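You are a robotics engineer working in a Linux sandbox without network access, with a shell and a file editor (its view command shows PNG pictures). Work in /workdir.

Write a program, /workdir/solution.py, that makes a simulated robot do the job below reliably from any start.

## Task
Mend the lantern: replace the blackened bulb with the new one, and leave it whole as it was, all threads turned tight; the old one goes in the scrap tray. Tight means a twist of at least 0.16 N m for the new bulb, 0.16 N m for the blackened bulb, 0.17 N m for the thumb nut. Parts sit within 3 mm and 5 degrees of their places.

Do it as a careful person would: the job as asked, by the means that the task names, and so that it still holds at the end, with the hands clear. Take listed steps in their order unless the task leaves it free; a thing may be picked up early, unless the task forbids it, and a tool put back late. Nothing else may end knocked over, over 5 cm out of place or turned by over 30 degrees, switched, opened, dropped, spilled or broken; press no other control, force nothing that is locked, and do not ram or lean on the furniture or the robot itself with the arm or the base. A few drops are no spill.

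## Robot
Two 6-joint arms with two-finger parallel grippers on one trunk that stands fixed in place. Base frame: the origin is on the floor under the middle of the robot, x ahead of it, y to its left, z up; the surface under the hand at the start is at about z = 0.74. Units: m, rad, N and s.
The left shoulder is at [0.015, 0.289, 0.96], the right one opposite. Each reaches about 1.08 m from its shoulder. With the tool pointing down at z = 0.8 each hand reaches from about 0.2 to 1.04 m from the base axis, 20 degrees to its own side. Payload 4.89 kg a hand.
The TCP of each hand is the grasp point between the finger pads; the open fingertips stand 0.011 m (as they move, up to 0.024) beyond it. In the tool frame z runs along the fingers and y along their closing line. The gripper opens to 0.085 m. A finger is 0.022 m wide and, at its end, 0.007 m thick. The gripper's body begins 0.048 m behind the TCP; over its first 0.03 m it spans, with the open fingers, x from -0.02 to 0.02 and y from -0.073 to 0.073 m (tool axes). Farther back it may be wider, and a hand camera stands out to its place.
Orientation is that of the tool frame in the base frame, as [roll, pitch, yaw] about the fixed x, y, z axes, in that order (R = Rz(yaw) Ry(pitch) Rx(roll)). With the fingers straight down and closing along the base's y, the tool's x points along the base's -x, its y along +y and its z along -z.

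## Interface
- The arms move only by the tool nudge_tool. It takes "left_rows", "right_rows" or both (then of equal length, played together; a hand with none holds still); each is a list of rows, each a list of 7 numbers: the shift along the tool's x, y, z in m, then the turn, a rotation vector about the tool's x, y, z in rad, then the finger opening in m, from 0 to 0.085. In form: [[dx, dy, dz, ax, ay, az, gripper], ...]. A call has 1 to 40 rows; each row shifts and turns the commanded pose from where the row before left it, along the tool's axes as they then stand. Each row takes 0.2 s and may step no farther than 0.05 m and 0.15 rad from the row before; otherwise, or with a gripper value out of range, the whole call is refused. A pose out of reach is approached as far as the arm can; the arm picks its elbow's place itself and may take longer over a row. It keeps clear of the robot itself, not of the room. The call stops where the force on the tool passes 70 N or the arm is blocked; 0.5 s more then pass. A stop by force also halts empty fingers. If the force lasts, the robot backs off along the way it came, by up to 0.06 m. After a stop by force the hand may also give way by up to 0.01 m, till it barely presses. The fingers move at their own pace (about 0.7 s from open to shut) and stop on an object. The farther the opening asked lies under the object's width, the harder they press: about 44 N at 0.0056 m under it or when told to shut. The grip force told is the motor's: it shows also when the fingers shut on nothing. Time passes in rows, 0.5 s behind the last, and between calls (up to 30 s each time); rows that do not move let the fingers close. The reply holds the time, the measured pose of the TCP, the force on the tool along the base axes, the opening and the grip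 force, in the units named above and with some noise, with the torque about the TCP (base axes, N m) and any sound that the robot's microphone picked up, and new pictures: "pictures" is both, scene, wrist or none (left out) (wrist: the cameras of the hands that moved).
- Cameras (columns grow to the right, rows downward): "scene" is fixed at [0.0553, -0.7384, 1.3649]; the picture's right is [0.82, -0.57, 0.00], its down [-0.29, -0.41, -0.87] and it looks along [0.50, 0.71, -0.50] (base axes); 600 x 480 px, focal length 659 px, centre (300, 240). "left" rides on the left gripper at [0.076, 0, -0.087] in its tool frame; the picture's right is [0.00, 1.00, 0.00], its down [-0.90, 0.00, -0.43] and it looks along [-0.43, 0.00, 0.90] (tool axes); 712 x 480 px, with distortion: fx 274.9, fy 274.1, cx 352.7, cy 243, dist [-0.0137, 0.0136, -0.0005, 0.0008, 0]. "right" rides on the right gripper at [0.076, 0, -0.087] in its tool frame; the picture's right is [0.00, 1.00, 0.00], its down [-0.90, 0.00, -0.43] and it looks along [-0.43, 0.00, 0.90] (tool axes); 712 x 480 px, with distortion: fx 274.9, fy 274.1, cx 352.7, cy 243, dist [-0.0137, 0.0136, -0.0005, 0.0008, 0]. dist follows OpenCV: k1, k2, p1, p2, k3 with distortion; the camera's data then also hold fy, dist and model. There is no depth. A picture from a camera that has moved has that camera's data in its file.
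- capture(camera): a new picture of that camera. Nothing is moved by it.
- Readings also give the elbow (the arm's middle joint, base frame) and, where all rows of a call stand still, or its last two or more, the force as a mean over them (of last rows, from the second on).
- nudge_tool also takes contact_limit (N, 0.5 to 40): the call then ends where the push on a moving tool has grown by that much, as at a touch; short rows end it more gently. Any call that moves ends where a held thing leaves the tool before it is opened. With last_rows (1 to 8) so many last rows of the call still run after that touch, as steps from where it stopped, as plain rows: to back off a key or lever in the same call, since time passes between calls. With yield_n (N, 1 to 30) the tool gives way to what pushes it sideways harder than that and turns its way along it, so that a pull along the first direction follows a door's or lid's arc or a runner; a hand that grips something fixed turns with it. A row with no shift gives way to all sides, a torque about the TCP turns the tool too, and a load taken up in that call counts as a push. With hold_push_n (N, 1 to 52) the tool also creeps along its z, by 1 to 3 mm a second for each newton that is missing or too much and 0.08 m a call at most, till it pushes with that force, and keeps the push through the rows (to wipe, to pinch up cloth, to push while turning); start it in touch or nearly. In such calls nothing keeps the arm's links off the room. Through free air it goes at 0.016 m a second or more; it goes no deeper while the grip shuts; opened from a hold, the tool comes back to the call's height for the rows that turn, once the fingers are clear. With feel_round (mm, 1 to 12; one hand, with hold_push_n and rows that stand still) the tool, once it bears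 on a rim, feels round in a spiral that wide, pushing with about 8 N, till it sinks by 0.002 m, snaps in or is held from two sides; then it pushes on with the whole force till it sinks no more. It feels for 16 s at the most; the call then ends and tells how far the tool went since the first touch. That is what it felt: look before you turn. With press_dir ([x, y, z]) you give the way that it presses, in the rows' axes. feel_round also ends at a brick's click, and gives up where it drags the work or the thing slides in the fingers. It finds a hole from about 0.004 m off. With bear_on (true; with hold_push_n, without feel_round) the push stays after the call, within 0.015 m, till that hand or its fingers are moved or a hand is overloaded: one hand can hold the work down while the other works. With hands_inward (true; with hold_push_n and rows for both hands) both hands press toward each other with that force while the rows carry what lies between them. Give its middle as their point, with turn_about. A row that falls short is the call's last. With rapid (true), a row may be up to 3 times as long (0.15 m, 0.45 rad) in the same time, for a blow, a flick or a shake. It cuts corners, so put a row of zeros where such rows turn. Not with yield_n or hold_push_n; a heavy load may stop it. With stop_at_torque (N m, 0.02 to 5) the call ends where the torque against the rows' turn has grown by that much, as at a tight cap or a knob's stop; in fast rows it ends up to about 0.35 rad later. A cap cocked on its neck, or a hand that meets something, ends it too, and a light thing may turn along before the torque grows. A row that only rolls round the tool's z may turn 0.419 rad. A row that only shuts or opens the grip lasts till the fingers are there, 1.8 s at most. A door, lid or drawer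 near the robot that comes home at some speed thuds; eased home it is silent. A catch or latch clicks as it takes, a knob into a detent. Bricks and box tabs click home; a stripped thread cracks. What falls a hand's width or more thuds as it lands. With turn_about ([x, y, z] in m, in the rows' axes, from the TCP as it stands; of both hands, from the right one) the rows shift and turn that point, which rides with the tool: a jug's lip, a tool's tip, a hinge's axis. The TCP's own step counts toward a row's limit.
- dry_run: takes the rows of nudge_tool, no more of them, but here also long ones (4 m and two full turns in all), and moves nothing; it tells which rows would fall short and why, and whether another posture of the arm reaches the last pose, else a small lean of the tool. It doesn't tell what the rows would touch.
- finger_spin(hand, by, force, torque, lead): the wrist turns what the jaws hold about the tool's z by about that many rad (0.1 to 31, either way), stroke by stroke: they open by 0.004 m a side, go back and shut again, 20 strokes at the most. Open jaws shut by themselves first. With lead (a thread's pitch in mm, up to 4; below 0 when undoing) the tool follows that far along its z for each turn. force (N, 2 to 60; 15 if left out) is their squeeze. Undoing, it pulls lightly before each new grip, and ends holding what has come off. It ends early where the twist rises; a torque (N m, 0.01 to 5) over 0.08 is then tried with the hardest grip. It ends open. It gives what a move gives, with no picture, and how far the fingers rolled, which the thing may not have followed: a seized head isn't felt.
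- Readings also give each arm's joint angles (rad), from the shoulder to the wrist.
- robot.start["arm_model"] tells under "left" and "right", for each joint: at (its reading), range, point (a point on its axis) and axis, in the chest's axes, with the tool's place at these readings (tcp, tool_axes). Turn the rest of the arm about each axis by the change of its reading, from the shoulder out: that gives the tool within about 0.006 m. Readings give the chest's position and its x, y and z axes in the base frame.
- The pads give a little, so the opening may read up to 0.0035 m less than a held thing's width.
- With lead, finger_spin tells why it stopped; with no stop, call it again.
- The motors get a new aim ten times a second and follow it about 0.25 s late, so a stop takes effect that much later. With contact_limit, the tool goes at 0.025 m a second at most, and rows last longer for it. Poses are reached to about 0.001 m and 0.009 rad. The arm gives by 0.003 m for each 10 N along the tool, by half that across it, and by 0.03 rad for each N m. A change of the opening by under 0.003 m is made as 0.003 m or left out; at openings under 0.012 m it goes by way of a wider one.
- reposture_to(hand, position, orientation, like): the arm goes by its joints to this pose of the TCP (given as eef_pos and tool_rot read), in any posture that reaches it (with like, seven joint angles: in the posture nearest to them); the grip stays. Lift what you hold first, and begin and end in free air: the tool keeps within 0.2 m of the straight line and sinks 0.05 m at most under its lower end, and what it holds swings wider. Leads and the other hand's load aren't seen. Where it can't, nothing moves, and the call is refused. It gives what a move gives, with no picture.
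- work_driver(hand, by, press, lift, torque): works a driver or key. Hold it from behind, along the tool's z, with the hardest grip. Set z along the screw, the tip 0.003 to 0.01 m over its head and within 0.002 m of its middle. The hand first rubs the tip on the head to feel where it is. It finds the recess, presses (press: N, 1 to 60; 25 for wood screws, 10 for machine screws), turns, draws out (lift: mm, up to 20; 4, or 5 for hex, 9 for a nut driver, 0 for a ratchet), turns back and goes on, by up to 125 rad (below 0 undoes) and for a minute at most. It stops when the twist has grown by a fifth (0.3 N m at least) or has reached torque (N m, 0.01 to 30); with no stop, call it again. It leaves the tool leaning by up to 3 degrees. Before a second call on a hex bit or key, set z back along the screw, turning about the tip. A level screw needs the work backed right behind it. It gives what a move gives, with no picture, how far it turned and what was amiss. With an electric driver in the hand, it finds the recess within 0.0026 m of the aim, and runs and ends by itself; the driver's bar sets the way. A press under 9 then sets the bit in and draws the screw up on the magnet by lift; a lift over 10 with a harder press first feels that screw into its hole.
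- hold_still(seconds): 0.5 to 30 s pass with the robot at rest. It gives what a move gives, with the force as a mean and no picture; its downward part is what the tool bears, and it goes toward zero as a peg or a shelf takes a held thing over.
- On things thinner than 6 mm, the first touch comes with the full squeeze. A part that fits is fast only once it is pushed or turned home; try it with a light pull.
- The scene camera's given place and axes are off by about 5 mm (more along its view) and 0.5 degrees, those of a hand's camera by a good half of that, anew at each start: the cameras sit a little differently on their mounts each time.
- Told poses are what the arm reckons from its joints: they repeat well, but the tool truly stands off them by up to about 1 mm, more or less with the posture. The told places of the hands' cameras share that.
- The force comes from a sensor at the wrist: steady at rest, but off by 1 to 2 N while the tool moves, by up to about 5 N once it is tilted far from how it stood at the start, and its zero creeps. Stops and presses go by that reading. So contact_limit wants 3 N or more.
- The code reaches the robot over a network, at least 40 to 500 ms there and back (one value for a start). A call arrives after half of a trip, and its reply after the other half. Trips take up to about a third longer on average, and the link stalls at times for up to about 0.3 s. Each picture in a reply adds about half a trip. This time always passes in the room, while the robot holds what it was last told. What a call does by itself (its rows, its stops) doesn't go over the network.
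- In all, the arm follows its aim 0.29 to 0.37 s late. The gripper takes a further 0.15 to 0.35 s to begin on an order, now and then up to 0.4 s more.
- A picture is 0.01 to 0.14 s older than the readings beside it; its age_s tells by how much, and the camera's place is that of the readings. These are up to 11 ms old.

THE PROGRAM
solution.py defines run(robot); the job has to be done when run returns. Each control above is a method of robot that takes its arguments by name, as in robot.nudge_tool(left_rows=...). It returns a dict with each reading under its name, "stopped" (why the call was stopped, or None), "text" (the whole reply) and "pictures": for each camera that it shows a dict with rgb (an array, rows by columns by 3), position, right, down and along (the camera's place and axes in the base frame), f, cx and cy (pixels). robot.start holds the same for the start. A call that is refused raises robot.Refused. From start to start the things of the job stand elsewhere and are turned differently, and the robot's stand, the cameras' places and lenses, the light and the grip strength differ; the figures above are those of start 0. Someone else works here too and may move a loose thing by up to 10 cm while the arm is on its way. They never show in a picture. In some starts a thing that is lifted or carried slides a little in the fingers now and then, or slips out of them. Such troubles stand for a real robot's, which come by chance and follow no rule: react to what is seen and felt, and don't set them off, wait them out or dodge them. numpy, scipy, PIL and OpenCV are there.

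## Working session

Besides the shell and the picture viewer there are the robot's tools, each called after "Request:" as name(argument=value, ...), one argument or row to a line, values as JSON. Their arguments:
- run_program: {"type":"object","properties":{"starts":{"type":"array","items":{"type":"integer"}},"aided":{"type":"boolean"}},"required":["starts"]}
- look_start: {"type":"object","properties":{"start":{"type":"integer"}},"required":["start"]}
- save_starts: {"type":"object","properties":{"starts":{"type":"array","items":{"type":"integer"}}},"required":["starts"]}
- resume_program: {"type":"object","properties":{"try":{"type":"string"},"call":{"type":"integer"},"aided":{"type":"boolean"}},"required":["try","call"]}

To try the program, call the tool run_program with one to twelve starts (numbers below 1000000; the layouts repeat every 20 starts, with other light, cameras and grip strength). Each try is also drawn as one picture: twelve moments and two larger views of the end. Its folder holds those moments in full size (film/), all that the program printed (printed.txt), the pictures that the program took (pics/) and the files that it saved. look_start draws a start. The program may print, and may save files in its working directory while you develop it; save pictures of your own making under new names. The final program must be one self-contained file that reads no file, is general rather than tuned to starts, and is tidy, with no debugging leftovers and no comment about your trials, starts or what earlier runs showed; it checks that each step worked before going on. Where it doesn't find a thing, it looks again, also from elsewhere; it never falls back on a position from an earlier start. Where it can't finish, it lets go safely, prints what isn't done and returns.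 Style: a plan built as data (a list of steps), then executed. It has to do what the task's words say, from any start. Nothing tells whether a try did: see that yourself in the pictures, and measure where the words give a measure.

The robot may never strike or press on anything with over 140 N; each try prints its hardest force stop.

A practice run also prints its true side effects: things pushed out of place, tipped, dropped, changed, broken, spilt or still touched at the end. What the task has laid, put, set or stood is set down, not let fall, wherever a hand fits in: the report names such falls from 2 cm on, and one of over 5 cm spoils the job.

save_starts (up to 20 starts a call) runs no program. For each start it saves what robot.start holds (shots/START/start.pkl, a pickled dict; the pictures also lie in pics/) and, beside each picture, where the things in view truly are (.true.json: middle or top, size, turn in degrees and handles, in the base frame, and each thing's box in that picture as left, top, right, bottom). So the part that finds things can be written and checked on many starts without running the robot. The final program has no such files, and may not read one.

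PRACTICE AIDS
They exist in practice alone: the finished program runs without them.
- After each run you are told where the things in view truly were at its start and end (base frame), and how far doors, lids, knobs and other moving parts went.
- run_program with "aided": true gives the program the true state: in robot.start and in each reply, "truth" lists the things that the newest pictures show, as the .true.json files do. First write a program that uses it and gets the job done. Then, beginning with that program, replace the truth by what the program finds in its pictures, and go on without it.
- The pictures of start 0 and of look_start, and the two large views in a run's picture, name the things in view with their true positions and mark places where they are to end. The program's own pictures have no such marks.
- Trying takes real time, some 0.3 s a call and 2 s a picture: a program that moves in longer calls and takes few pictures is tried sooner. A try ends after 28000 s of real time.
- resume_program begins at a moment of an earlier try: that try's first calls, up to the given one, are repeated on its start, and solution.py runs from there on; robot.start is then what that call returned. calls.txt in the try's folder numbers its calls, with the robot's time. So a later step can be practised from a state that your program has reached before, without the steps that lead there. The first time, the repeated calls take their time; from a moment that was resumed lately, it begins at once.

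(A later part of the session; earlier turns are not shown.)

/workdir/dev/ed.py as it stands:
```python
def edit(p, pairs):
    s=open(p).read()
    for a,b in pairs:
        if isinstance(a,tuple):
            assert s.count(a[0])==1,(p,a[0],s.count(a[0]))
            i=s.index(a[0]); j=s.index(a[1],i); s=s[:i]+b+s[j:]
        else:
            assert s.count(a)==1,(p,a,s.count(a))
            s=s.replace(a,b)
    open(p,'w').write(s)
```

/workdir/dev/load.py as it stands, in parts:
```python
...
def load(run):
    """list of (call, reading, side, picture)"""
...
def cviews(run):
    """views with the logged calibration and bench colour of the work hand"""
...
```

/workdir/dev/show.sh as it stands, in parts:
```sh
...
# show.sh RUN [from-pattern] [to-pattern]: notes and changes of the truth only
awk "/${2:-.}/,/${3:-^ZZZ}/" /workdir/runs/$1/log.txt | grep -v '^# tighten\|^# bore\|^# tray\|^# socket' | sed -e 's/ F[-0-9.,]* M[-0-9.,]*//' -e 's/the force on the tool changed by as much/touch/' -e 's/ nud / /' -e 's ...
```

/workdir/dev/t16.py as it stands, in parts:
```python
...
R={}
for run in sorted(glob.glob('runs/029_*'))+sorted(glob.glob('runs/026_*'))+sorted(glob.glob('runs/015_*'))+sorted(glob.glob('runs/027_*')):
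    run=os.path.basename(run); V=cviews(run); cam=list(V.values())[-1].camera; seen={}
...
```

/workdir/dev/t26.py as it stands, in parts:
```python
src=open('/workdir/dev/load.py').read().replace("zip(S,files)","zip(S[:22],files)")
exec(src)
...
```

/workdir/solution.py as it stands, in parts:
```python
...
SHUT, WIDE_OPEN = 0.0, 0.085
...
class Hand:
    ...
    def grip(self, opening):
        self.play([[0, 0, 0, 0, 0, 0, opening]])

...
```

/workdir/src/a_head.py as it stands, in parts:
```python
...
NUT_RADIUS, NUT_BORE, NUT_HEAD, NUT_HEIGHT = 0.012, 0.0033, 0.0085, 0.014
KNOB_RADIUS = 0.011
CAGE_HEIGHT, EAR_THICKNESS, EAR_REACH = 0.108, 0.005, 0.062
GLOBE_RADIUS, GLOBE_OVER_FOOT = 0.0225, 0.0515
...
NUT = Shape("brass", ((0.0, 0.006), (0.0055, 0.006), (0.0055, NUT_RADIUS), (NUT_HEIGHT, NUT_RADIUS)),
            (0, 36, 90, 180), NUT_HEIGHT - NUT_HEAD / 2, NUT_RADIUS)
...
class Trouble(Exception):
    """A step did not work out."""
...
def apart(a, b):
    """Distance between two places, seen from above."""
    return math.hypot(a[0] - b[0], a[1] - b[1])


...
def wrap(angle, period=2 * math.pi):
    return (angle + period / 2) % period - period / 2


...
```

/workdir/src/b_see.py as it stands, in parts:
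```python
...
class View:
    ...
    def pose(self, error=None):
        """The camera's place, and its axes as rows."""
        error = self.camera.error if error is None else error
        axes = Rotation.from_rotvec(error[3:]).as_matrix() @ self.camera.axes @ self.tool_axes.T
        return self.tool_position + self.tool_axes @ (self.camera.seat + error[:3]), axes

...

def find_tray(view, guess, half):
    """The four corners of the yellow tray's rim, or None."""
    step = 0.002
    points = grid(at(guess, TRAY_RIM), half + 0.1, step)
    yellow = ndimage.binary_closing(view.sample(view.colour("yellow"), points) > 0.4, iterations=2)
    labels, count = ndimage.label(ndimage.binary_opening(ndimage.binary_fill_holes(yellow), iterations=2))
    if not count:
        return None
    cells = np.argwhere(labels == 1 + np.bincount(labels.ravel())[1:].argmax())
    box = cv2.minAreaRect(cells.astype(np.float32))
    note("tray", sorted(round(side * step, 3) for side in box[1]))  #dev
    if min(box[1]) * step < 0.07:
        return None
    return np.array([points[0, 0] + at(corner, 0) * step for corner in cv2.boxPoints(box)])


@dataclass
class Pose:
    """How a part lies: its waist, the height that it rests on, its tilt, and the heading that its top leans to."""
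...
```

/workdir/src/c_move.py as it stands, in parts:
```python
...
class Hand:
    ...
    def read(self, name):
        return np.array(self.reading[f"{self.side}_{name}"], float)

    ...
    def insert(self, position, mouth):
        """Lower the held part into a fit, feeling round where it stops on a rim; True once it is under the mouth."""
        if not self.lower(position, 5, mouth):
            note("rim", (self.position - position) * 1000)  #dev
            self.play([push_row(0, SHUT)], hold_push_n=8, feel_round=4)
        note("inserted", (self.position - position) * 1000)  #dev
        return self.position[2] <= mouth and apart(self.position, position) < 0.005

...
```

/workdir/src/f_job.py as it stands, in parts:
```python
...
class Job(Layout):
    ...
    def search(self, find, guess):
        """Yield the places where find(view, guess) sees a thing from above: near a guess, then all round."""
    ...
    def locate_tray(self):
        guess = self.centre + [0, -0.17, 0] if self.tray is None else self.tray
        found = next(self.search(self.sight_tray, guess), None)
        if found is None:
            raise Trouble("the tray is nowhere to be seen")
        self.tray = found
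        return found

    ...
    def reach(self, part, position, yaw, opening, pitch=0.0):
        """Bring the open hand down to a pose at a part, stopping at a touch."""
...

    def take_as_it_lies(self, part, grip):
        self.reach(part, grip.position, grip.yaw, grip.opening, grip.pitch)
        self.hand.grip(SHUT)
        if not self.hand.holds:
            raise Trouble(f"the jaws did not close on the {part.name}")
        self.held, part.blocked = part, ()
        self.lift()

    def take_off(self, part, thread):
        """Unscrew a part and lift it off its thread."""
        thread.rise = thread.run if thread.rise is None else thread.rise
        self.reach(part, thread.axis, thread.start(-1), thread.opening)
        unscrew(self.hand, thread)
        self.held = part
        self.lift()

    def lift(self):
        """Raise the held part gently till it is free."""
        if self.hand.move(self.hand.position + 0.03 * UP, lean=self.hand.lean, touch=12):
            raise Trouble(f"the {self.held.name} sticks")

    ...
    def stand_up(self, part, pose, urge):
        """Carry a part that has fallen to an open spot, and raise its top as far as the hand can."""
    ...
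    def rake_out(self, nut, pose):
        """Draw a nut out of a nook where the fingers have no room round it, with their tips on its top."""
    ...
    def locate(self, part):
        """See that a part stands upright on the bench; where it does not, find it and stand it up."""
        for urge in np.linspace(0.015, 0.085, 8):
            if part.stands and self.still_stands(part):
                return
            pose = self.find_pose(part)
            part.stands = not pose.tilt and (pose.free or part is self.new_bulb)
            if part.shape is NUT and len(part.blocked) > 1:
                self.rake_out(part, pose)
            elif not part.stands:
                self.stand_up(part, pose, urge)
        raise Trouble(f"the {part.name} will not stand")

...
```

Request:
run_program(
  starts=[221,224,225,226,207,228],
  aided=true,
)

```text
start 221: the program ran to its end; ended at 1028 s after 503 calls; force stops 0; side effects: none; picture: runs/035_start221/film.png
truly, at the start (base frame, m): caged glass middle [0.713, 0.14, 0.824], turned -90.0 degrees; new bulb middle [0.608, 0.275, 0.781], turned -81.0 degrees; thumb nut middle [0.713, 0.202, 0.782], turned -90.0 degrees; thumb nut middle [0.713, 0.078, 0.782], turned -90.0 degrees; blackened bulb middle [0.713, 0.14, 0.807], turned -90.0 degrees; scrap tray top [0.678, -0.03, 0.744], turned 90.0 degrees; brown mailer right inner wall middle [0.643, 0.467, 0.741], turned to 0.0 degrees (shut 90.0, open 0.0); socket lid middle [0.822, 0.445, 0.794], turned to -0.0 degrees (shut 0.0, open 115.0); brown mailer right wall top middle [0.643, 0.504, 0.741], turned to 0.0 degrees (shut 90.0, open 0.0); bulb holder middle [0.613, 0.246, 0.75], turned -81.0 degrees; brown mailer right outer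 wall middle [0.643, 0.542, 0.741], turned to -0.0 degrees (shut 90.0, open 0.0); green sample socket middle [0.818, 0.445, 0.768], turned -90.0 degrees; brown mailer right front ear middle [0.556, 0.556, 0.741], turned to -0.0 degrees (shut 90.0, open 0.0); brown mailer right back ear middle [0.73, 0.556, 0.741], turned to 0.0 degrees (shut 90.0, open 0.0); brown mailer right lid wing middle [0.818, 0.562, 0.741], turned to 0.0 degrees (shut 90.0, open 0.0); brown mailer middle [0.643, 0.67, 0.741], turned -90.0 degrees
truly, at the end (base frame, m): caged glass middle [0.713, 0.34, 0.794], turned -119.0 degrees; new bulb middle [0.608, 0.275, 0.781], turned -81.0 degrees; thumb nut middle [0.728, 0.262, 0.747], turned 144.0 degrees; thumb nut middle [0.633, 0.054, 0.747], turned 29.0 degrees; blackened bulb middle [0.713, 0.14, 0.807], turned -90.0 degrees; scrap tray top [0.678, -0.032, 0.744], turned 89.0 degrees; bulb holder middle [0.613, 0.246, 0.75], turned -81.0 degrees; scrap tray middle [0.678, -0.032, 0.757], turned -91.0 degrees; rocker switch middle [0.673, -0.42, 0.753], turned -90.0 degrees; terminal block middle [0.673, -0.365, 0.747], turned -90.0 degrees; strip gland middle [0.678, -0.287, 0.752], turned -180.0 degrees
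truly, parts that move: brown mailer right inner wall turns from 90 (shut) to 0 (open) degrees: 0 at the start, 0 to 0 on the way, 0 at the end; socket lid turns from 0 (shut) to 115 (open) degrees: -0 at the start, -0 to -0 on the way, -0 at the end; brown mailer right wall top turns from 90 (shut) to 0 (open) degrees: 0 at the start, 0 to 0 on the way, 0 at the end; brown mailer right outer wall turns from 90 (shut) to 0 (open) degrees: -0 at the start, -0 to -0 on the way, -0 at the end; brown mailer right front ear turns from 90 (shut) to 0 (open) degrees: -0 at the start, -0 to -0 on the way, -0 at the end; brown mailer right back ear turns from 90 (shut) to 0 (open) degrees: 0 at the start, 0 to 0 on the way, 0 at the end; brown mailer right lid wing turns from 90 (shut) to 0 (open) degrees: 0 at the start, 0 to 0 on the way, 0 at the end; brown mailer lid turns from 90 (shut) to 0 (open) degrees: -0 at the start, -0 to -0 on the way, -0 at the end
True
True
Trying to recover: stopped in row 2 (left hand): the held thing left the tool; the commanded pose is now the measured one
True
[True, True]

start 224: the program ran to its end; ended at 1067 s after 493 calls; force stops 0; side effects: none; picture: runs/035_start224/film.png
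truly, at the start (base frame, m): caged glass middle [0.613, 0.04, 0.824], turned -90.0 degrees; new bulb middle [0.441, 0.047, 0.781], turned -103.0 degrees; thumb nut middle [0.613, 0.102, 0.782], turned -90.0 degrees; thumb nut middle [0.613, -0.022, 0.782], turned -90.0 degrees; blackened bulb middle [0.613, 0.04, 0.807], turned -90.0 degrees; scrap tray top [0.578, -0.13, 0.744], turned 90.0 degrees; brown bus bar middle [0.638, -0.295, 0.747], turned 0.0 degrees; blue bus bar middle [0.638, -0.335, 0.747], turned 0.0 degrees; green bus bar middle [0.638, -0.255, 0.747], turned 0.0 degrees; cartridge fuse middle [0.783, -0.31, 0.76], turned -90.0 degrees; strip gland middle [0.578, -0.387, 0.752], turned -180.0 degrees; fuse block middle [0.783, -0.31, 0.747], turned -90.0 degrees; brown mailer right inner wall middle [0.543, 0.367, 0.741], turned to 0.0 degrees (shut 90.0, open 0.0); bulb holder middle [0.434, 0.018, 0.75], turned -103.0 degrees; socket lid middle [0.722, 0.345, 0.794], turned to -0.0 degrees (shut 0.0, open 115.0); scrap tray middle [0.578, -0.13, 0.757], turned -90.0 degrees
truly, at the end (base frame, m): caged glass middle [0.614, 0.221, 0.794], turned -90.0 degrees; new bulb middle [0.441, 0.047, 0.781], turned -103.0 degrees; thumb nut middle [0.49, 0.096, 0.747], turned 50.0 degrees; thumb nut middle [0.537, 0.189, 0.747], turned -29.0 degrees; blackened bulb middle [0.613, 0.04, 0.807], turned -90.0 degrees; scrap tray top [0.569, -0.132, 0.744], turned 92.0 degrees; rocker switch middle [0.573, -0.52, 0.753], turned -90.0 degrees; terminal block middle [0.573, -0.465, 0.747], turned -90.0 degrees; bulb holder middle [0.434, 0.018, 0.75], turned -103.0 degrees; lantern leaflet middle [0.779, 0.055, 0.873], turned -87.0 degrees; strip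 gland middle [0.578, -0.387, 0.752], turned -180.0 degrees; scrap tray middle [0.569, -0.132, 0.757], turned -88.0 degrees; strip base middle [0.668, -0.535, 0.769], turned -90.0 degrees; neutral bar middle [0.563, -0.925, 0.751], turned -90.0 degrees; blue bus bar middle [0.638, -0.335, 0.747], turned 0.0 degrees
truly, parts that move: brown mailer right inner wall turns from 90 (shut) to 0 (open) degrees: 0 at the start, 0 to 0 on the way, 0 at the end; socket lid turns from 0 (shut) to 115 (open) degrees: -0 at the start, -0 to -0 on the way, -0 at the end; brown mailer front wall turns from 90 (shut) to 0 (open) degrees: 0 at the start, 0 to 0 on the way, 0 at the end; brown mailer left front ear turns from 90 (shut) to 0 (open) degrees: -0 at the start, -0 to -0 on the way, -0 at the end; brown mailer right front ear turns from 90 (shut) to 0 (open) degrees: -0 at the start, -0 to -0 on the way, -0 at the end; brown mailer left outer wall turns from 90 (shut) to 0 (open) degrees: -0 at the start, -0 to -0 on the way, -0 at the end; brown mailer left wall top turns from 90 (shut) to 0 (open) degrees: 0 at the start, 0 to 0 on the way, 0 at the end; brown mailer right outer wall turns from 90 (shut) to 0 (open) degrees: -0 at the start, -0 to -0 on the way, -0 at the end
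True
Trying to recover: the thumb nut is nowhere to be seen
Trying to recover: the thumb nut is nowhere to be seen
True
[True, True]

start 225: the program ran to its end; ended at 1010 s after 504 calls; force stops 0; side effects: none; picture: runs/035_start225/film.png
truly, at the start (base frame, m): caged glass middle [0.613, 0.09, 0.824], turned -90.0 degrees; new bulb middle [0.496, 0.166, 0.781], turned -125.0 degrees; thumb nut middle [0.613, 0.152, 0.782], turned -90.0 degrees; thumb nut middle [0.613, 0.028, 0.782], turned -90.0 degrees; blackened bulb middle [0.613, 0.09, 0.807], turned -90.0 degrees; scrap tray top [0.578, -0.08, 0.744], turned 90.0 degrees; green bus bar middle [0.638, -0.205, 0.747], turned 0.0 degrees; brown bus bar middle [0.638, -0.245, 0.747], turned 0.0 degrees; blue bus bar middle [0.638, -0.285, 0.747], turned 0.0 degrees; cartridge fuse middle [0.783, -0.26, 0.76], turned -90.0 degrees; strip gland middle [0.578, -0.337, 0.752], turned -180.0 degrees; fuse block middle [0.783, -0.26, 0.747], turned -90.0 degrees; scrap tray middle [0.578, -0.08, 0.757], turned -90.0 degrees; socket lid middle [0.722, 0.395, 0.794], turned to -0.0 degrees (shut 0.0, open 115.0); bulb holder middle [0.479, 0.141, 0.75], turned -125.0 degrees; brown mailer right inner wall middle [0.543, 0.417, 0.741], turned to 0.0 degrees (shut 90.0, open 0.0)
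truly, at the end (base frame, m): caged glass middle [0.593, 0.294, 0.794], turned -95.0 degrees; new bulb middle [0.496, 0.166, 0.781], turned -125.0 degrees; thumb nut middle [0.63, 0.201, 0.747], turned 36.0 degrees; thumb nut middle [0.438, 0.061, 0.747], turned 74.0 degrees; blackened bulb middle [0.613, 0.09, 0.807], turned -90.0 degrees; scrap tray top [0.577, -0.08, 0.744], turned 91.0 degrees; rocker switch middle [0.573, -0.47, 0.753], turned -90.0 degrees; bulb holder middle [0.479, 0.141, 0.75], turned -125.0 degrees; terminal block middle [0.573, -0.415, 0.747], turned -90.0 degrees; scrap tray middle [0.577, -0.08, 0.757], turned -89.0 degrees; strip gland middle [0.578, -0.337, 0.752], turned -180.0 degrees; strip base middle [0.668, -0.485, 0.769], turned -90.0 degrees; lantern leaflet middle [0.813, 0.086, 0.873], turned -89.0 degrees; neutral bar middle [0.563, -0.875, 0.751], turned -90.0 degrees; blue bus bar middle [0.638, -0.285, 0.747], turned 0.0 degrees
truly, parts that move: socket lid turns from 0 (shut) to 115 (open) degrees: -0 at the start, -0 to -0 on the way, -0 at the end; brown mailer right inner wall turns from 90 (shut) to 0 (open) degrees: 0 at the start, 0 to 0 on the way, 0 at the end; brown mailer right wall top turns from 90 (shut) to 0 (open) degrees: 0 at the start, 0 to 0 on the way, 0 at the end; brown mailer right outer wall turns from 90 (shut) to 0 (open) degrees: -0 at the start, -0 to -0 on the way, -0 at the end; brown mailer right front ear turns from 90 (shut) to 0 (open) degrees: -0 at the start, -0 to -0 on the way, -0 at the end; brown mailer right back ear turns from 90 (shut) to 0 (open) degrees: 0 at the start, 0 to 0 on the way, 0 at the end; brown mailer right lid wing turns from 90 (shut) to 0 (open) degrees: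 0 at the start, 0 to 0 on the way, 0 at the end; brown mailer lid turns from 90 (shut) to 0 (open) degrees: -0 at the start, -0 to -0 on the way, -0 at the end
True
True
Trying to recover: the hand met something at the thumb nut
True
[True, True]

start 226: the program ran to its end; ended at 1107 s after 493 calls; force stops 0; side effects: none; picture: runs/035_start226/film.png
truly, at the start (base frame, m): caged glass middle [0.613, 0.04, 0.824], turned -90.0 degrees; new bulb middle [0.465, 0.1, 0.781], turned -57.0 degrees; thumb nut middle [0.613, 0.102, 0.782], turned -90.0 degrees; thumb nut middle [0.613, -0.022, 0.782], turned -90.0 degrees; blackened bulb middle [0.613, 0.04, 0.807], turned -90.0 degrees; scrap tray top [0.578, -0.13, 0.744], turned 90.0 degrees; brown mailer right inner wall middle [0.543, 0.367, 0.741], turned to 0.0 degrees (shut 90.0, open 0.0); socket lid middle [0.722, 0.345, 0.794], turned to -0.0 degrees (shut 0.0, open 115.0); brown mailer right wall top middle [0.543, 0.404, 0.741], turned to 0.0 degrees (shut 90.0, open 0.0); brown mailer right outer wall middle [0.543, 0.442, 0.741], turned to -0.0 degrees (shut 90.0, open 0.0); green sample socket middle [0.718, 0.345, 0.768], turned -90.0 degrees; scrap tray middle [0.578, -0.13, 0.757], turned -90.0 degrees; brown mailer right front ear middle [0.456, 0.456, 0.741], turned to -0.0 degrees (shut 90.0, open 0.0); brown mailer right back ear middle [0.63, 0.456, 0.741], turned to 0.0 degrees (shut 90.0, open 0.0); green bus bar middle [0.638, -0.255, 0.747], turned 0.0 degrees; brown bus bar middle [0.638, -0.295, 0.747], turned 0.0 degrees
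truly, at the end (base frame, m): caged glass middle [0.613, 0.232, 0.794], turned -90.0 degrees; new bulb middle [0.465, 0.1, 0.781], turned -57.0 degrees; thumb nut middle [0.562, 0.151, 0.747], turned -67.0 degrees; thumb nut middle [0.443, -0.005, 0.747], turned 66.0 degrees; blackened bulb middle [0.613, 0.04, 0.807], turned -90.0 degrees; scrap tray top [0.588, -0.132, 0.744], turned 89.0 degrees; rocker switch middle [0.573, -0.52, 0.753], turned -90.0 degrees; bulb holder middle [0.481, 0.075, 0.75], turned -57.0 degrees; terminal block middle [0.573, -0.465, 0.747], turned -90.0 degrees; strip gland middle [0.578, -0.387, 0.752], turned -180.0 degrees; strip base middle [0.668, -0.535, 0.769], turned -90.0 degrees; scrap tray middle [0.588, -0.132, 0.757], turned -91.0 degrees; neutral bar middle [0.563, -0.925, 0.751], turned -90.0 degrees; blue bus bar middle [0.638, -0.335, 0.747], turned 0.0 degrees
truly, parts that move: brown mailer right inner wall turns from 90 (shut) to 0 (open) degrees: 0 at the start, 0 to 0 on the way, 0 at the end; socket lid turns from 0 (shut) to 115 (open) degrees: -0 at the start, -0 to -0 on the way, -0 at the end; brown mailer right wall top turns from 90 (shut) to 0 (open) degrees: 0 at the start, 0 to 0 on the way, 0 at the end; brown mailer right outer wall turns from 90 (shut) to 0 (open) degrees: -0 at the start, -0 to -0 on the way, -0 at the end; brown mailer right front ear turns from 90 (shut) to 0 (open) degrees: -0 at the start, -0 to -0 on the way, -0 at the end; brown mailer right back ear turns from 90 (shut) to 0 (open) degrees: 0 at the start, 0 to 0 on the way, 0 at the end; brown mailer right lid wing turns from 90 (shut) to 0 (open) degrees: 0 at the start, 0 to 0 on the way, 0 at the end; brown mailer lid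 turns from 90 (shut) to 0 (open) degrees: -0 at the start, -0 to -0 on the way, -0 at the end
True
True
True
[True, True]

start 207: the program ran to its end; ended at 1140 s after 561 calls; force stops 0; side effects: cl scrap was pushed out of place; picture: runs/035_start207/film.png
truly, at the start (base frame, m): caged glass middle [0.563, 0.09, 0.824], turned -90.0 degrees; new bulb middle [0.466, 0.097, 0.781], turned -102.0 degrees; thumb nut middle [0.563, 0.152, 0.782], turned -90.0 degrees; thumb nut middle [0.563, 0.028, 0.782], turned -90.0 degrees; blackened bulb middle [0.563, 0.09, 0.807], turned -90.0 degrees; scrap tray top [0.6, -0.062, 0.744], turned -80.0 degrees; socket lid middle [0.672, 0.395, 0.794], turned to -0.0 degrees (shut 0.0, open 115.0); green sample socket middle [0.668, 0.395, 0.768], turned -90.0 degrees; green bus bar middle [0.588, -0.205, 0.747], turned 0.0 degrees; brown mailer right lid wing middle [0.668, 0.512, 0.741], turned to 0.0 degrees (shut 90.0, open 0.0); brown bus bar middle [0.588, -0.245, 0.747], turned 0.0 degrees; brown mailer right back ear middle [0.58, 0.506, 0.741], turned to 0.0 degrees (shut 90.0, open 0.0); cartridge fuse middle [0.733, -0.26, 0.76], turned -90.0 degrees; blue bus bar middle [0.588, -0.285, 0.747], turned 0.0 degrees; scrap tray middle [0.6, -0.062, 0.757], turned 100.0 degrees; fuse block middle [0.733, -0.26, 0.747], turned -90.0 degrees
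truly, at the end (base frame, m): caged glass middle [0.535, 0.254, 0.794], turned -90.0 degrees; new bulb middle [0.466, 0.097, 0.781], turned -102.0 degrees; thumb nut middle [0.462, 0.182, 0.747], turned 80.0 degrees; thumb nut middle [0.434, -0.098, 0.752], turned -90.0 degrees; blackened bulb middle [0.563, 0.09, 0.807], turned -90.0 degrees; scrap tray top [0.492, -0.066, 0.744], turned 0.0 degrees; lantern leaflet middle [0.812, 0.121, 0.873], turned -93.0 degrees; rocker switch middle [0.523, -0.47, 0.753], turned -90.0 degrees; bulb holder middle [0.459, 0.068, 0.75], turned -102.0 degrees; scrap tray middle [0.492, -0.066, 0.757], turned 180.0 degrees; terminal block middle [0.523, -0.415, 0.747], turned -90.0 degrees; strip base middle [0.618, -0.485, 0.769], turned -90.0 degrees; strip gland middle [0.528, -0.337, 0.752], turned -180.0 degrees; green bus bar middle [0.588, -0.205, 0.747], turned 0.0 degrees; socket lid middle [0.672, 0.395, 0.794], turned to -0.0 degrees (shut 0.0, open 115.0); green sample socket middle [0.668, 0.395, 0.768], turned -90.0 degrees
truly, parts that move: socket lid turns from 0 (shut) to 115 (open) degrees: -0 at the start, -0 to -0 on the way, -0 at the end; brown mailer right lid wing turns from 90 (shut) to 0 (open) degrees: 0 at the start, 0 to 0 on the way, 0 at the end; brown mailer right back ear turns from 90 (shut) to 0 (open) degrees: 0 at the start, 0 to 0 on the way, 0 at the end; brown mailer right inner wall turns from 90 (shut) to 0 (open) degrees: 0 at the start, 0 to 0 on the way, 0 at the end; brown mailer right wall top turns from 90 (shut) to 0 (open) degrees: 0 at the start, 0 to 0 on the way, 0 at the end; brown mailer right outer wall turns from 90 (shut) to 0 (open) degrees: -0 at the start, -0 to -0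 on the way, -0 at the end; brown mailer right front ear turns from 90 (shut) to 0 (open) degrees: -0 at the start, -0 to -0 on the way, -0 at the end
Trying to recover: the thumb nut is nowhere to be seen
Trying to recover: the thumb nut is nowhere to be seen
Trying to recover: the hand met something at the thumb nut
False
Trying to see that both nuts stand on the bench: the thumb nut is nowhere to be seen
Trying to see that both nuts stand on the bench: the hand met something at the thumb nut
Trying to see that both nuts stand on the bench: the thumb nut is nowhere to be seen
^^^^^^^^^^^^^^^^^^^^^^^^^^^^^^^^^^^^^^^^^^^^^^
  File "solution.py", line 1772, in capped
    if _N[0] > 560: raise RuntimeError('cap')
                    ^^^^^^^^^^^^^^^^^^^^^^^^^
RuntimeError: cap

start 228: the program ran to its end; ended at 899 s after 451 calls; force stops 0; side effects: none; picture: runs/035_start228/film.png
truly, at the start (base frame, m): caged glass middle [0.663, 0.09, 0.824], turned -90.0 degrees; new bulb middle [0.49, 0.072, 0.781], turned -70.0 degrees; thumb nut middle [0.663, 0.152, 0.782], turned -90.0 degrees; thumb nut middle [0.663, 0.028, 0.782], turned -90.0 degrees; blackened bulb middle [0.663, 0.09, 0.807], turned -90.0 degrees; scrap tray top [0.628, -0.08, 0.744], turned 90.0 degrees; socket lid middle [0.772, 0.395, 0.794], turned to -0.0 degrees (shut 0.0, open 115.0); green sample socket middle [0.768, 0.395, 0.768], turned -90.0 degrees; brown mailer right inner wall middle [0.593, 0.417, 0.741], turned to 0.0 degrees (shut 90.0, open 0.0); brown mailer right wall top middle [0.593, 0.454, 0.741], turned to 0.0 degrees (shut 90.0, open 0.0); brown mailer right back ear middle [0.68, 0.506, 0.741], turned to 0.0 degrees (shut 90.0, open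 0.0); brown mailer right outer wall middle [0.593, 0.492, 0.741], turned to -0.0 degrees (shut 90.0, open 0.0); brown mailer right lid wing middle [0.768, 0.513, 0.741], turned to 0.0 degrees (shut 90.0, open 0.0); scrap tray middle [0.628, -0.08, 0.757], turned -90.0 degrees; brown mailer right front ear middle [0.506, 0.506, 0.741], turned to -0.0 degrees (shut 90.0, open 0.0); brown mailer back wall middle [0.681, 0.62, 0.741], turned to -0.0 degrees (shut 90.0, open 0.0)
truly, at the end (base frame, m): caged glass middle [0.639, 0.257, 0.794], turned -90.0 degrees; new bulb middle [0.49, 0.072, 0.781], turned -70.0 degrees; thumb nut middle [0.547, 0.272, 0.747], turned -109.0 degrees; thumb nut middle [0.588, 0.18, 0.747], turned 112.0 degrees; blackened bulb middle [0.663, 0.09, 0.807], turned -90.0 degrees; scrap tray top [0.628, -0.08, 0.744], turned 90.0 degrees; bulb holder middle [0.5, 0.044, 0.75], turned -70.0 degrees; rocker switch middle [0.623, -0.47, 0.753], turned -90.0 degrees; terminal block middle [0.623, -0.415, 0.747], turned -90.0 degrees; scrap tray middle [0.628, -0.08, 0.757], turned -90.0 degrees; strip gland middle [0.628, -0.337, 0.752], turned -180.0 degrees; strip base middle [0.718, -0.485, 0.769], turned -90.0 degrees
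truly, parts that move: socket lid turns from 0 (shut) to 115 (open) degrees: -0 at the start, -0 to -0 on the way, -0 at the end; brown mailer right inner wall turns from 90 (shut) to 0 (open) degrees: 0 at the start, 0 to 0 on the way, 0 at the end; brown mailer right wall top turns from 90 (shut) to 0 (open) degrees: 0 at the start, 0 to 0 on the way, 0 at the end; brown mailer right back ear turns from 90 (shut) to 0 (open) degrees: 0 at the start, 0 to 0 on the way, 0 at the end; brown mailer right outer wall turns from 90 (shut) to 0 (open) degrees: -0 at the start, -0 to -0 on the way, -0 at the end; brown mailer right lid wing turns from 90 (shut) to 0 (open) degrees: 0 at the start, 0 to 0 on the way, 0 at the end; brown mailer right front ear turns from 90 (shut) to 0 (open) degrees: -0 at the start, -0 to -0 on the way, -0 at the end; brown mailer back wall turns from 90 (shut) to 0 (open) degrees: -0 at the start, -0 to -0 on the way, -0 at the end
True
True
True
[True, True]
```

```bash
cd /workdir; cp dev/v3/solution.py solution.py; g(){ grep '^# \(pose\|grip\|open\|rake\|TROUB\|DROP\|STEP\)\|STOP\|hold_\| n(\| T(' | sed -e 's/np.float64//g' -e 's/ F[-0-9.,]* M[-0-9.,]*//' -e 's/the force on the tool changed by as much/touch/' -e 's/\(\.[0-9][0-9][0-9]\)[0-9]*/\1/g' -e 's/Grip(position=array//' -e 's/opening.*//' -e 's/ nud//' -e 's/ t[0-9]* / /' | tr -s ' ' | cut -c1-130; }; echo 207; n=$(grep -n "# DROP" runs/035_start207/log.txt | tail -1 | cut -d: -f1); sed -n "$((n-3)),\$p" runs/035_start207/log.txt | g | head -24; echo 224;  n=$(grep -n "# DROP" runs/035_start224/log.txt | tail -1 | cut -d: -f1); sed -n "$((n-1)),\$p" runs/035_start224/log.txt | g | head -14
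```

```text
207
196 562.7,17.1,860.5 y1.57 w0.023 g38.8 n(563,17,841,19,1)
197 560.9,17.0,849.0 y1.57 w0.023 g39.4 n(561,17,829,19,1)
198 561.0,17.1,849.0 y1.57 w0.040 g0.0 n(554,-25,751,-123,57) T(603,-73,757,105,0)
# DROP at [561. 17. 849.] [ -1.264 -10.582 0. ]
# STEP recover
# pose [553.109 -24.860 751.414] 0.74 36 125 [0.703 0.719 0.603]
# grip ((0.269), ([ 0.553, -0.025, 0.768]), yaw=(0.523), pitch=0.0, turn=0.0, 
230 553.9,-26.5,769.2 y0.52 w0.016 g39.4 n(554,-25,752,-150,90) T(610,-58,757,120,0)
231 contact=12 553.9,-26.4,798.8 y0.52 w0.016 g38.1 n(554,-25,782,-150,90) T(610,-58,787,120,0)
# open spot [ 0.434 -0.098 0.74 ] 1.570 0.011
232 554.1,-26.5,859.7 y0.52 w0.016 g38.9 n(554,-25,843,-150,90) T(610,-59,848,120,0)
233 435.3,-98.3,860.5 y1.57 w0.016 g38.4 n(434,-97,844,-90,90) T(491,-66,849,-180,0)
234 434.9,-98.6,801.3 y1.57 w0.016 g38.9 n(434,-97,784,-90,90) T(491,-66,789,180,1)
235 contact=4 435.1,-98.5,768.9 y1.57 w0.016 g38.8 STOP touch n(434,-98,752,-91,90) T(491,-66,757,180,0)
236 contact=4 435.1,-98.6,768.9 y1.57 w0.016 g38.0 STOP touch
237 435.1,-98.6,768.9 y1.57 w0.035 g0.0 n(434,-98,752,-90,90)
# pose [438.234 -97.448 751.414] 0.74 36 -40 [0.352 0.452 0.350]
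# TROUBLE recover : the thumb nut is nowhere to be seen
# STEP recover
# pose [434.790 -97.498 751.414] 0.74 36 -30 [0.502 0.666 0.496 0.443]
# TROUBLE recover : the thumb nut is nowhere to be seen
# STEP recover
# pose [434.659 -97.498 751.414] 0.74 36 -20 [0.537 0.626 0.574 0.566 ]
# grip ((0.018), ([ 0.434, -0.095, 0.768]), yaw=-0.643, pitch=0.0, turn=0.0, 
224
255 617.0,-28.6,858.5 y1.58 w0.040 g0.0 n(646,-116,747,160,180) T(569,-132,757,-88,0)
# DROP at [617. -29. 858.] [ 3.726 -7.745 0. ]
# STEP recover
# pose [ 644.762 -113.7 751.414] 0.74 36 40 [0.553 0.442 0.428 0.49 ]
# TROUBLE recover : the thumb nut is nowhere to be seen
# STEP recover
# TROUBLE recover : the thumb nut is nowhere to be seen
# STEP recover
# pose [ 645.225 -116.075 751.414] 0.74 36 -5 [0.524 0.416 0.698]
# grip ((0.116), ([ 0.652, -0.115 , 0.768]), yaw=(0.0), pitch=0.0, turn=0.0, 
398 contact=12 652.9,-114.9,798.7 y0.00 w0.024 g44.2 n(646,-116,777,160,180)
# open spot [ 0.521 -0.027 0.74 ] 1.570 0.012
399 653.1,-115.1,859.6 y0.00 w0.024 g43.7 n(646,-116,838,160,180)
400 521.4,-26.0,859.7 y1.57 w0.024 g43.5 n(521,-34,838,-111,180)
```

```bash
cd /workdir; python - <<'EOF'
import glob,re,collections
H=collections.Counter()
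for f in sorted(glob.glob('runs/02[6-9]_*/log.txt')+glob.glob('runs/03*/log.txt')):
    L=open(f).read().split('\n')
    for i,l in enumerate(L):
        if l.startswith('# grip') and 'opening=0.041' in l:
            for m in L[i+1:i+8]:
                if m.startswith('#'): break
                g=re.search(r' w(\S+) g(\S+)',m)
                if g and float(g[2])>20: H[round(float(g[1])*2000)/2]+=1; break
print(sorted(H.items()))
EOF
cat > /tmp/e.py <<'EOF'
import sys; sys.path.insert(0,'dev')
from ed import edit
edit('src/b_see.py',[
('''    labels, count = ndimage.label(ndimage.binary_opening(ndimage.binary_fill_holes(yellow), iterations=2))
''','''    disc = cv2.getStructuringElement(cv2.MORPH_ELLIPSE, (21, 21))
    labels, count = ndimage.label(ndimage.binary_opening(ndimage.binary_fill_holes(yellow), disc))
'''),
])
EOF
cp src/b_see.py /tmp/b_see_before.py; python /tmp/e.py
cat > dev/t27.py <<'EOF'
exec(open('/workdir/dev/load.py').read())
import os
s=open('/tmp/b_see_before.py').read(); s=s[s.index('def find_tray'):s.index('@dataclass\nclass Pose')].replace('def find_tray','def old_tray'); exec(s)
E={'old':[],'new':[]}
def err(c,t):
    if c is None: return None
    sides=sorted([np.linalg.norm(c[1]-c[0]),np.linalg.norm(c[2]-c[1])]); d=c[1]-c[0]
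    return [apart(c.mean(0),t['centre'])*1000,sides[0]*1000,sides[1]*1000,abs(wrap(math.degrees(math.atan2(d[1],d[0]))-t['yaw'],90))]
for run in sorted(glob.glob('runs/030_*'))+sorted(glob.glob('runs/035_*'))+sorted(glob.glob('runs/029_*'))[:5]+sorted(glob.glob('runs/015_*'))[:6]:
    run=os.path.basename(run); V=cviews(run); cam=list(V.values())[-1].camera
    for n,v in V.items():
        T=[t for t in v.r['truth'] if t['name']=='scrap tray' and 'centre' in t]
        if v.camera is not cam or not T or v.tool_position[2]>1.0 or v.tool_position[2]<0.92: continue
        t=T[0]
        if apart(v.eye+[0.035,0,0],t['centre'])>0.03 or t['tilt']>2: continue
        a,b=(err(f(v,np.array(t['centre']),0.13),t) for f in (old_tray,find_tray)); v._shades={}
        if a is None or b is None or max(a[0],b[0])>4 or max(a[1],b[1])>101: print(run,n,a and np.round(a),b and np.round(b))
        if a and b: E['old'].append(a); E['new'].append(b)
    del V; import gc; gc.collect()
for k in E: print(k,len(E[k]),np.percentile(E[k],[0,50,95,100],axis=0).T.round(1).tolist())
EOF
time python dev/t27.py
```

```text
[(14.0, 21), (14.5, 1), (16.5, 1), (17.0, 1), (23.0, 1), (23.5, 7), (24.0, 12), (24.5, 27), (25.0, 282), (25.5, 21), (26.0, 8)]
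035_start207 261 [  4. 104. 128.   0.] [  2. 100. 126.   0.]
035_start207 458 [  3. 102. 126.   0.] [  1.  98. 126.   0.]
035_start224 278 [  4.  98. 134.   1.] [  3.  98. 132.   0.]
035_start224 282 [  4.  98. 134.   1.] [  3.  98. 132.   1.]
035_start224 334 [  4.  97. 133.   0.] [  3.  98. 130.   2.]
029_start170 258 [  1.  98. 126.   1.] [19. 90. 96.  1.]
old 124 [[0.0, 1.0, 2.2, 4.2], [94.0, 96.0, 100.0, 104.0], [124.0, 126.0, 128.0, 133.6], [0.0, 0.0, 1.0, 1.4]]
new 124 [[0.0, 1.0, 2.2, 19.0], [90.0, 96.0, 98.0, 100.0], [96.0, 126.0, 127.5, 131.6], [0.0, 0.0, 1.0, 2.0]]
real	0m51.317s
user	0m44.056s
sys	0m2.585s
```

```bash
cd /workdir; cp /tmp/b_see_before.py src/b_see.py; cat > /tmp/e.py <<'EOF'
import sys; sys.path.insert(0,'dev')
from ed import edit
edit('src/a_head.py',[('KNOB_RADIUS = 0.011\n','NUT_WIDTHS = (NUT_HEIGHT, 0.0245)  # between the jaws: along its axis, and over its knurl\nKNOB_RADIUS = 0.011\n')])
edit('src/f_job.py',[
(('    def take_as_it_lies(','    def take_off('),'''    def take_as_it_lies(self, part, grip):
        """Take a fallen part and lift it; a width that fits no side of a nut means more is in the jaws."""
        hand = self.hand
        self.reach(part, grip.position, grip.yaw, grip.opening, grip.pitch)
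        hand.grip(SHUT)
        misfit = min(abs(hand.width - width) for width in NUT_WIDTHS) if part.shape is NUT else 0.0
        if not hand.holds or misfit > 0.0017:
            part.blocked += (grip.yaw,)
            raise Trouble(f"the jaws did not close rightly on the {part.name}")
        self.held, part.blocked = part, ()
        self.lift()

'''),
('''            if part.shape is NUT and len(part.blocked) > 1:
                self.rake_out(part, pose)
            elif not part.stands:
                self.stand_up(part, pose, urge)
''','''            if not part.stands and apart(pose.waist, self.tray) < 0.12:
                self.locate_tray()
            if part.shape is NUT and len(part.blocked) > 1:
                self.rake_out(part, pose)
            elif not part.stands:
                self.stand_up(part, pose, urge)
'''),
])
EOF
python /tmp/e.py; dev/build.sh; python dev/lint.py; diff dev/v3/solution.py solution.py | grep -c '^[<>]'; sed -n '/    def stand_up/,/    def screw_in/p' solution.py; sed -n '/    def take_nut_off/,/    def scrap_old/p;/^@dataclass\nclass Step/,$p' solution.py; tail -62 solution.py; grep -n "#" solution.py | grep -v '^[0-9]*:# ---' | cut -c1-150
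```

```text
1683 solution.py
unused ['run']
unused methods []
unknown attrs ['HALF', 'STEP']
long lines []
381
    def stand_up(self, part, pose, urge):
        """Carry a part that has fallen to an open spot, and raise its top as far as the hand can."""
        if part is self.cage and pose.tilt < 1:
            knob = self.find_knob_near(pose.waist + rings_of(CAGE, pose.tilt, pose.heading)[-1].mean(0))
            if knob is None:
                raise Trouble("the cage's knob does not show")
            square = min(YAWS, key=lambda yaw: part.dislike(yaw) + 0.05 * pose.tilt * abs(math.sin(yaw - pose.heading)))
            self.take(part, knob + KNOB_GRIP * UP, square)
            self.lift()
            self.choose_open_spot(part, 0.0, part.opening)
            self.put_down()
        else:
            grip = self.choose_grip(part, pose, urge)
            self.take_as_it_lies(part, grip)
            next_yaw = None if grip.turn or pose.tilt in (0, math.pi) else pose.heading + math.pi - grip.yaw
            self.choose_open_spot(part, grip.pitch + grip.turn, grip.opening, next_yaw)
            self.put_down(grip.pitch + grip.turn)
        part.stands = False

    def rake_out(self, nut, pose):
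        """Draw a nut out of a nook where the fingers have no room round it, with their tips on its top."""
        hand, opening, nut.blocked = self.hand, 0.004, ()
        top = pose.waist + rings_of(NUT, pose.tilt)[..., 2].max() * UP
        yaw, start, shift = self.choose_rake(nut, top + finger_length(opening) * UP, opening)
        self.reach(nut, start + 0.005 * UP, yaw, opening)
        hand.lower(start - 0.012 * UP, 4)
        hand.play([[*(shift @ hand.axes / 10), 0, 0, 0, opening]] * 10, hold_push_n=4)
        hand.move(hand.position + 0.05 * UP)

    def locate(self, part):
        """See that a part stands upright on the bench; where it does not, find it and stand it up."""
        for urge in np.linspace(0.015, 0.085, 8):
            if part.stands and self.still_stands(part):
                return
            pose = self.find_pose(part)
            part.stands = not pose.tilt and (pose.free or part is self.new_bulb)
            if not part.stands and apart(pose.waist, self.tray) < 0.12:
                self.locate_tray()
            if part.shape is NUT and len(part.blocked) > 1:
                self.rake_out(part, pose)
            elif not part.stands:
                self.stand_up(part, pose, urge)
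        raise Trouble(f"the {part.name} will not stand")

    def screw_in(self, part, thread):
    def take_nut_off(self, index):
        """Unscrew a nut and stand it on the bench."""
        nut, stud = self.nuts[index], self.studs[index]
        if stud.rise is not None or self.nut_is_on(stud):
            self.plan_spot(nut)
            self.take_off(nut, stud)
            self.put_down()
        self.locate(nut)

    def gather_nuts(self):
        """Fetch out a nut that lay too close under the cage to be reached while that was on."""
        for nut in self.nuts:
            if not nut.stands:
                self.locate(nut)

    def take_cage_off(self):
        """Lift the cage off the lantern, if it is on it, and stand it on the bench."""
        if any(stud.rise is not None for stud in self.studs):
            raise Trouble("a thumb nut is still on")
        seated = at(self.centre, KNOB_TOP)
        knob = None if self.cage.stands else self.find_knob_near(seated)
        if knob is not None:
            self.plan_spot(self.cage)
            knob = knob if np.linalg.norm(knob - seated) > 0.004 else seated
            self.take(self.cage, knob + KNOB_GRIP * UP, self.turn)
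            self.lift()
            self.put_down()
        self.locate(self.cage)

    def scrap_old_bulb(self):
        if top is not None and apart(top, stud.axis) > 0.0015:
            self.take_off(nut, stud)
            raise Trouble("the nut stands over its seat")


@dataclass
class Step:
    what: str
    action: object
    arguments: tuple = ()
    tries: int = 8
    can_wait: bool = False  # whether the job goes on without it, as a later step sees to it again


PLAN = [
    Step("find the lantern", Job.find_lantern, tries=2),
    Step("measure the lantern", Job.measure_lantern, tries=4),
    Step("find the tray", Job.locate_tray, tries=2),
    Step("take the left nut off", Job.take_nut_off, (0,), can_wait=True),
    Step("take the right nut off", Job.take_nut_off, (1,), can_wait=True),
    Step("take the cage off", Job.take_cage_off),
    Step("see that both nuts stand on the bench", Job.gather_nuts, can_wait=True),
    Step("put the blackened bulb in the tray", Job.scrap_old_bulb),
    Step("see that the blackened bulb is in the tray", Job.check_tray, tries=4, can_wait=True),
    Step("screw the new bulb in", Job.put_bulb_in),
    Step("put the cage on", Job.put_cage_on),
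    Step("screw the left nut on", Job.put_nut_on, (0,)),
    Step("screw the right nut on", Job.put_nut_on, (1,)),
    Step("see that the blackened bulb is still in the tray", Job.check_tray, tries=4),
    Step("draw the hand clear", Job.survey),
]


def succeeds(robot, what, action, *arguments):
    """Run an action; print what went wrong, if anything did."""
    try:
        action(*arguments)
    except (Trouble, robot.Refused, np.linalg.LinAlgError, cv2.error) as trouble:
        print(f"Trying to {what}: {trouble}")
        return False
    return True


def attempt(robot, job, step):
    """Do a step, getting clear and starting it again after each trouble; True once it has worked."""
    for _ in range(step.tries):
        if succeeds(robot, step.what, step.action, job, *step.arguments):
            return True
        for _ in range(3):
            if succeeds(robot, "set aside what is held", job.set_aside):
                break
        succeeds(robot, "back off", job.back_off)
    return False


def run(robot):
    job = Job(robot)
    for number, step in enumerate(PLAN):
        if not attempt(robot, job, step) and not step.can_wait:
            print("Not done: " + "; ".join(left.what for left in PLAN[number:]))
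            return
    print("The lantern is mended.")
16:# Sizes of the things.
19:NUT_WIDTHS = (NUT_HEIGHT, 0.0245)  # between the jaws: along its axis, and over its knurl
24:# Heights on the whole lantern.
32:# Each colour's shades: log(R/G) and log(B/G) against the bench's, their spreads, and the least brightness.
43:# Channel mixes that show one colour and hide its neighbours; they place an edge without bias.
54:    outline: tuple  # pairs of height over its foot and radius
55:    rests: tuple    # the tilts, in degrees, at which it lies still
56:    waist: float    # the height on its axis at which it is taken when it has fallen over
57:    radius: float   # at the waist
472:    free: bool = False  # whether it has bare bench all round it
628:# Balls that cover the gripper's body, its camera and the wrist: x, y, z in the tool's axes, and the radius.
809:    axis: np.ndarray    # the hand's place when it grips the seated part
810:    yaw: float          # the middle of the arc that the hand has room for
813:    run: float          # how far the part rises before it comes free
816:    twist: float        # to tighten it with, in N m: well over what counts as tight
817:    rise: float = 0.0   # how far the part is over its seat now; None where no part is known to be on
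926:NUT_GRIP = 0.0125     # of the TCP over a nut's top
927:KNOB_GRIP = 0.013     # over the knob's top
928:GLOBE_GRIP = 0.0075   # over the middle of a globe
930:REACH = 0.84          # of an arm from its pivot, seen from above
931:LANTERN_ROOM = 0.058  # a part that passes nearer to the lantern's middle is carried over it
932:IN_TRAY = 0.056       # a globe that is nearer to the tray's middle is in the tray
945:    reach: float              # from the TCP down to its foot
946:    over: float = CLEAR       # the TCP's height for carrying it
947:    place: np.ndarray = None  # of its foot, as far as that is known
948:    home: np.ndarray = None   # the place of its foot on the lantern
949:    stands: bool = False      # whether it was left standing there, off the lantern
950:    spot: np.ndarray = None   # where it is to be set down
951:    yaw: float = 0.0          # of the hand at that spot
952:    blocked: tuple = ()       # yaws at which the fingers met something beside it
1153:    # Looking.
1302:    # Handling.
1439:    # Getting clear after a trouble.
1462:    # The steps.
1633:    can_wait: bool = False  # whether the job goes on without it, as a later step sees to it again
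```

```bash
cd /workdir && mkdir -p dev/v4 && cp solution.py dev/v4/ && wc -l solution.py && python dev/lint.py; grep -n "truth\|open(" solution.py | head
```

```text
1683 solution.py
unused ['run']
unused methods []
unknown attrs ['HALF', 'STEP']
long lines []
```

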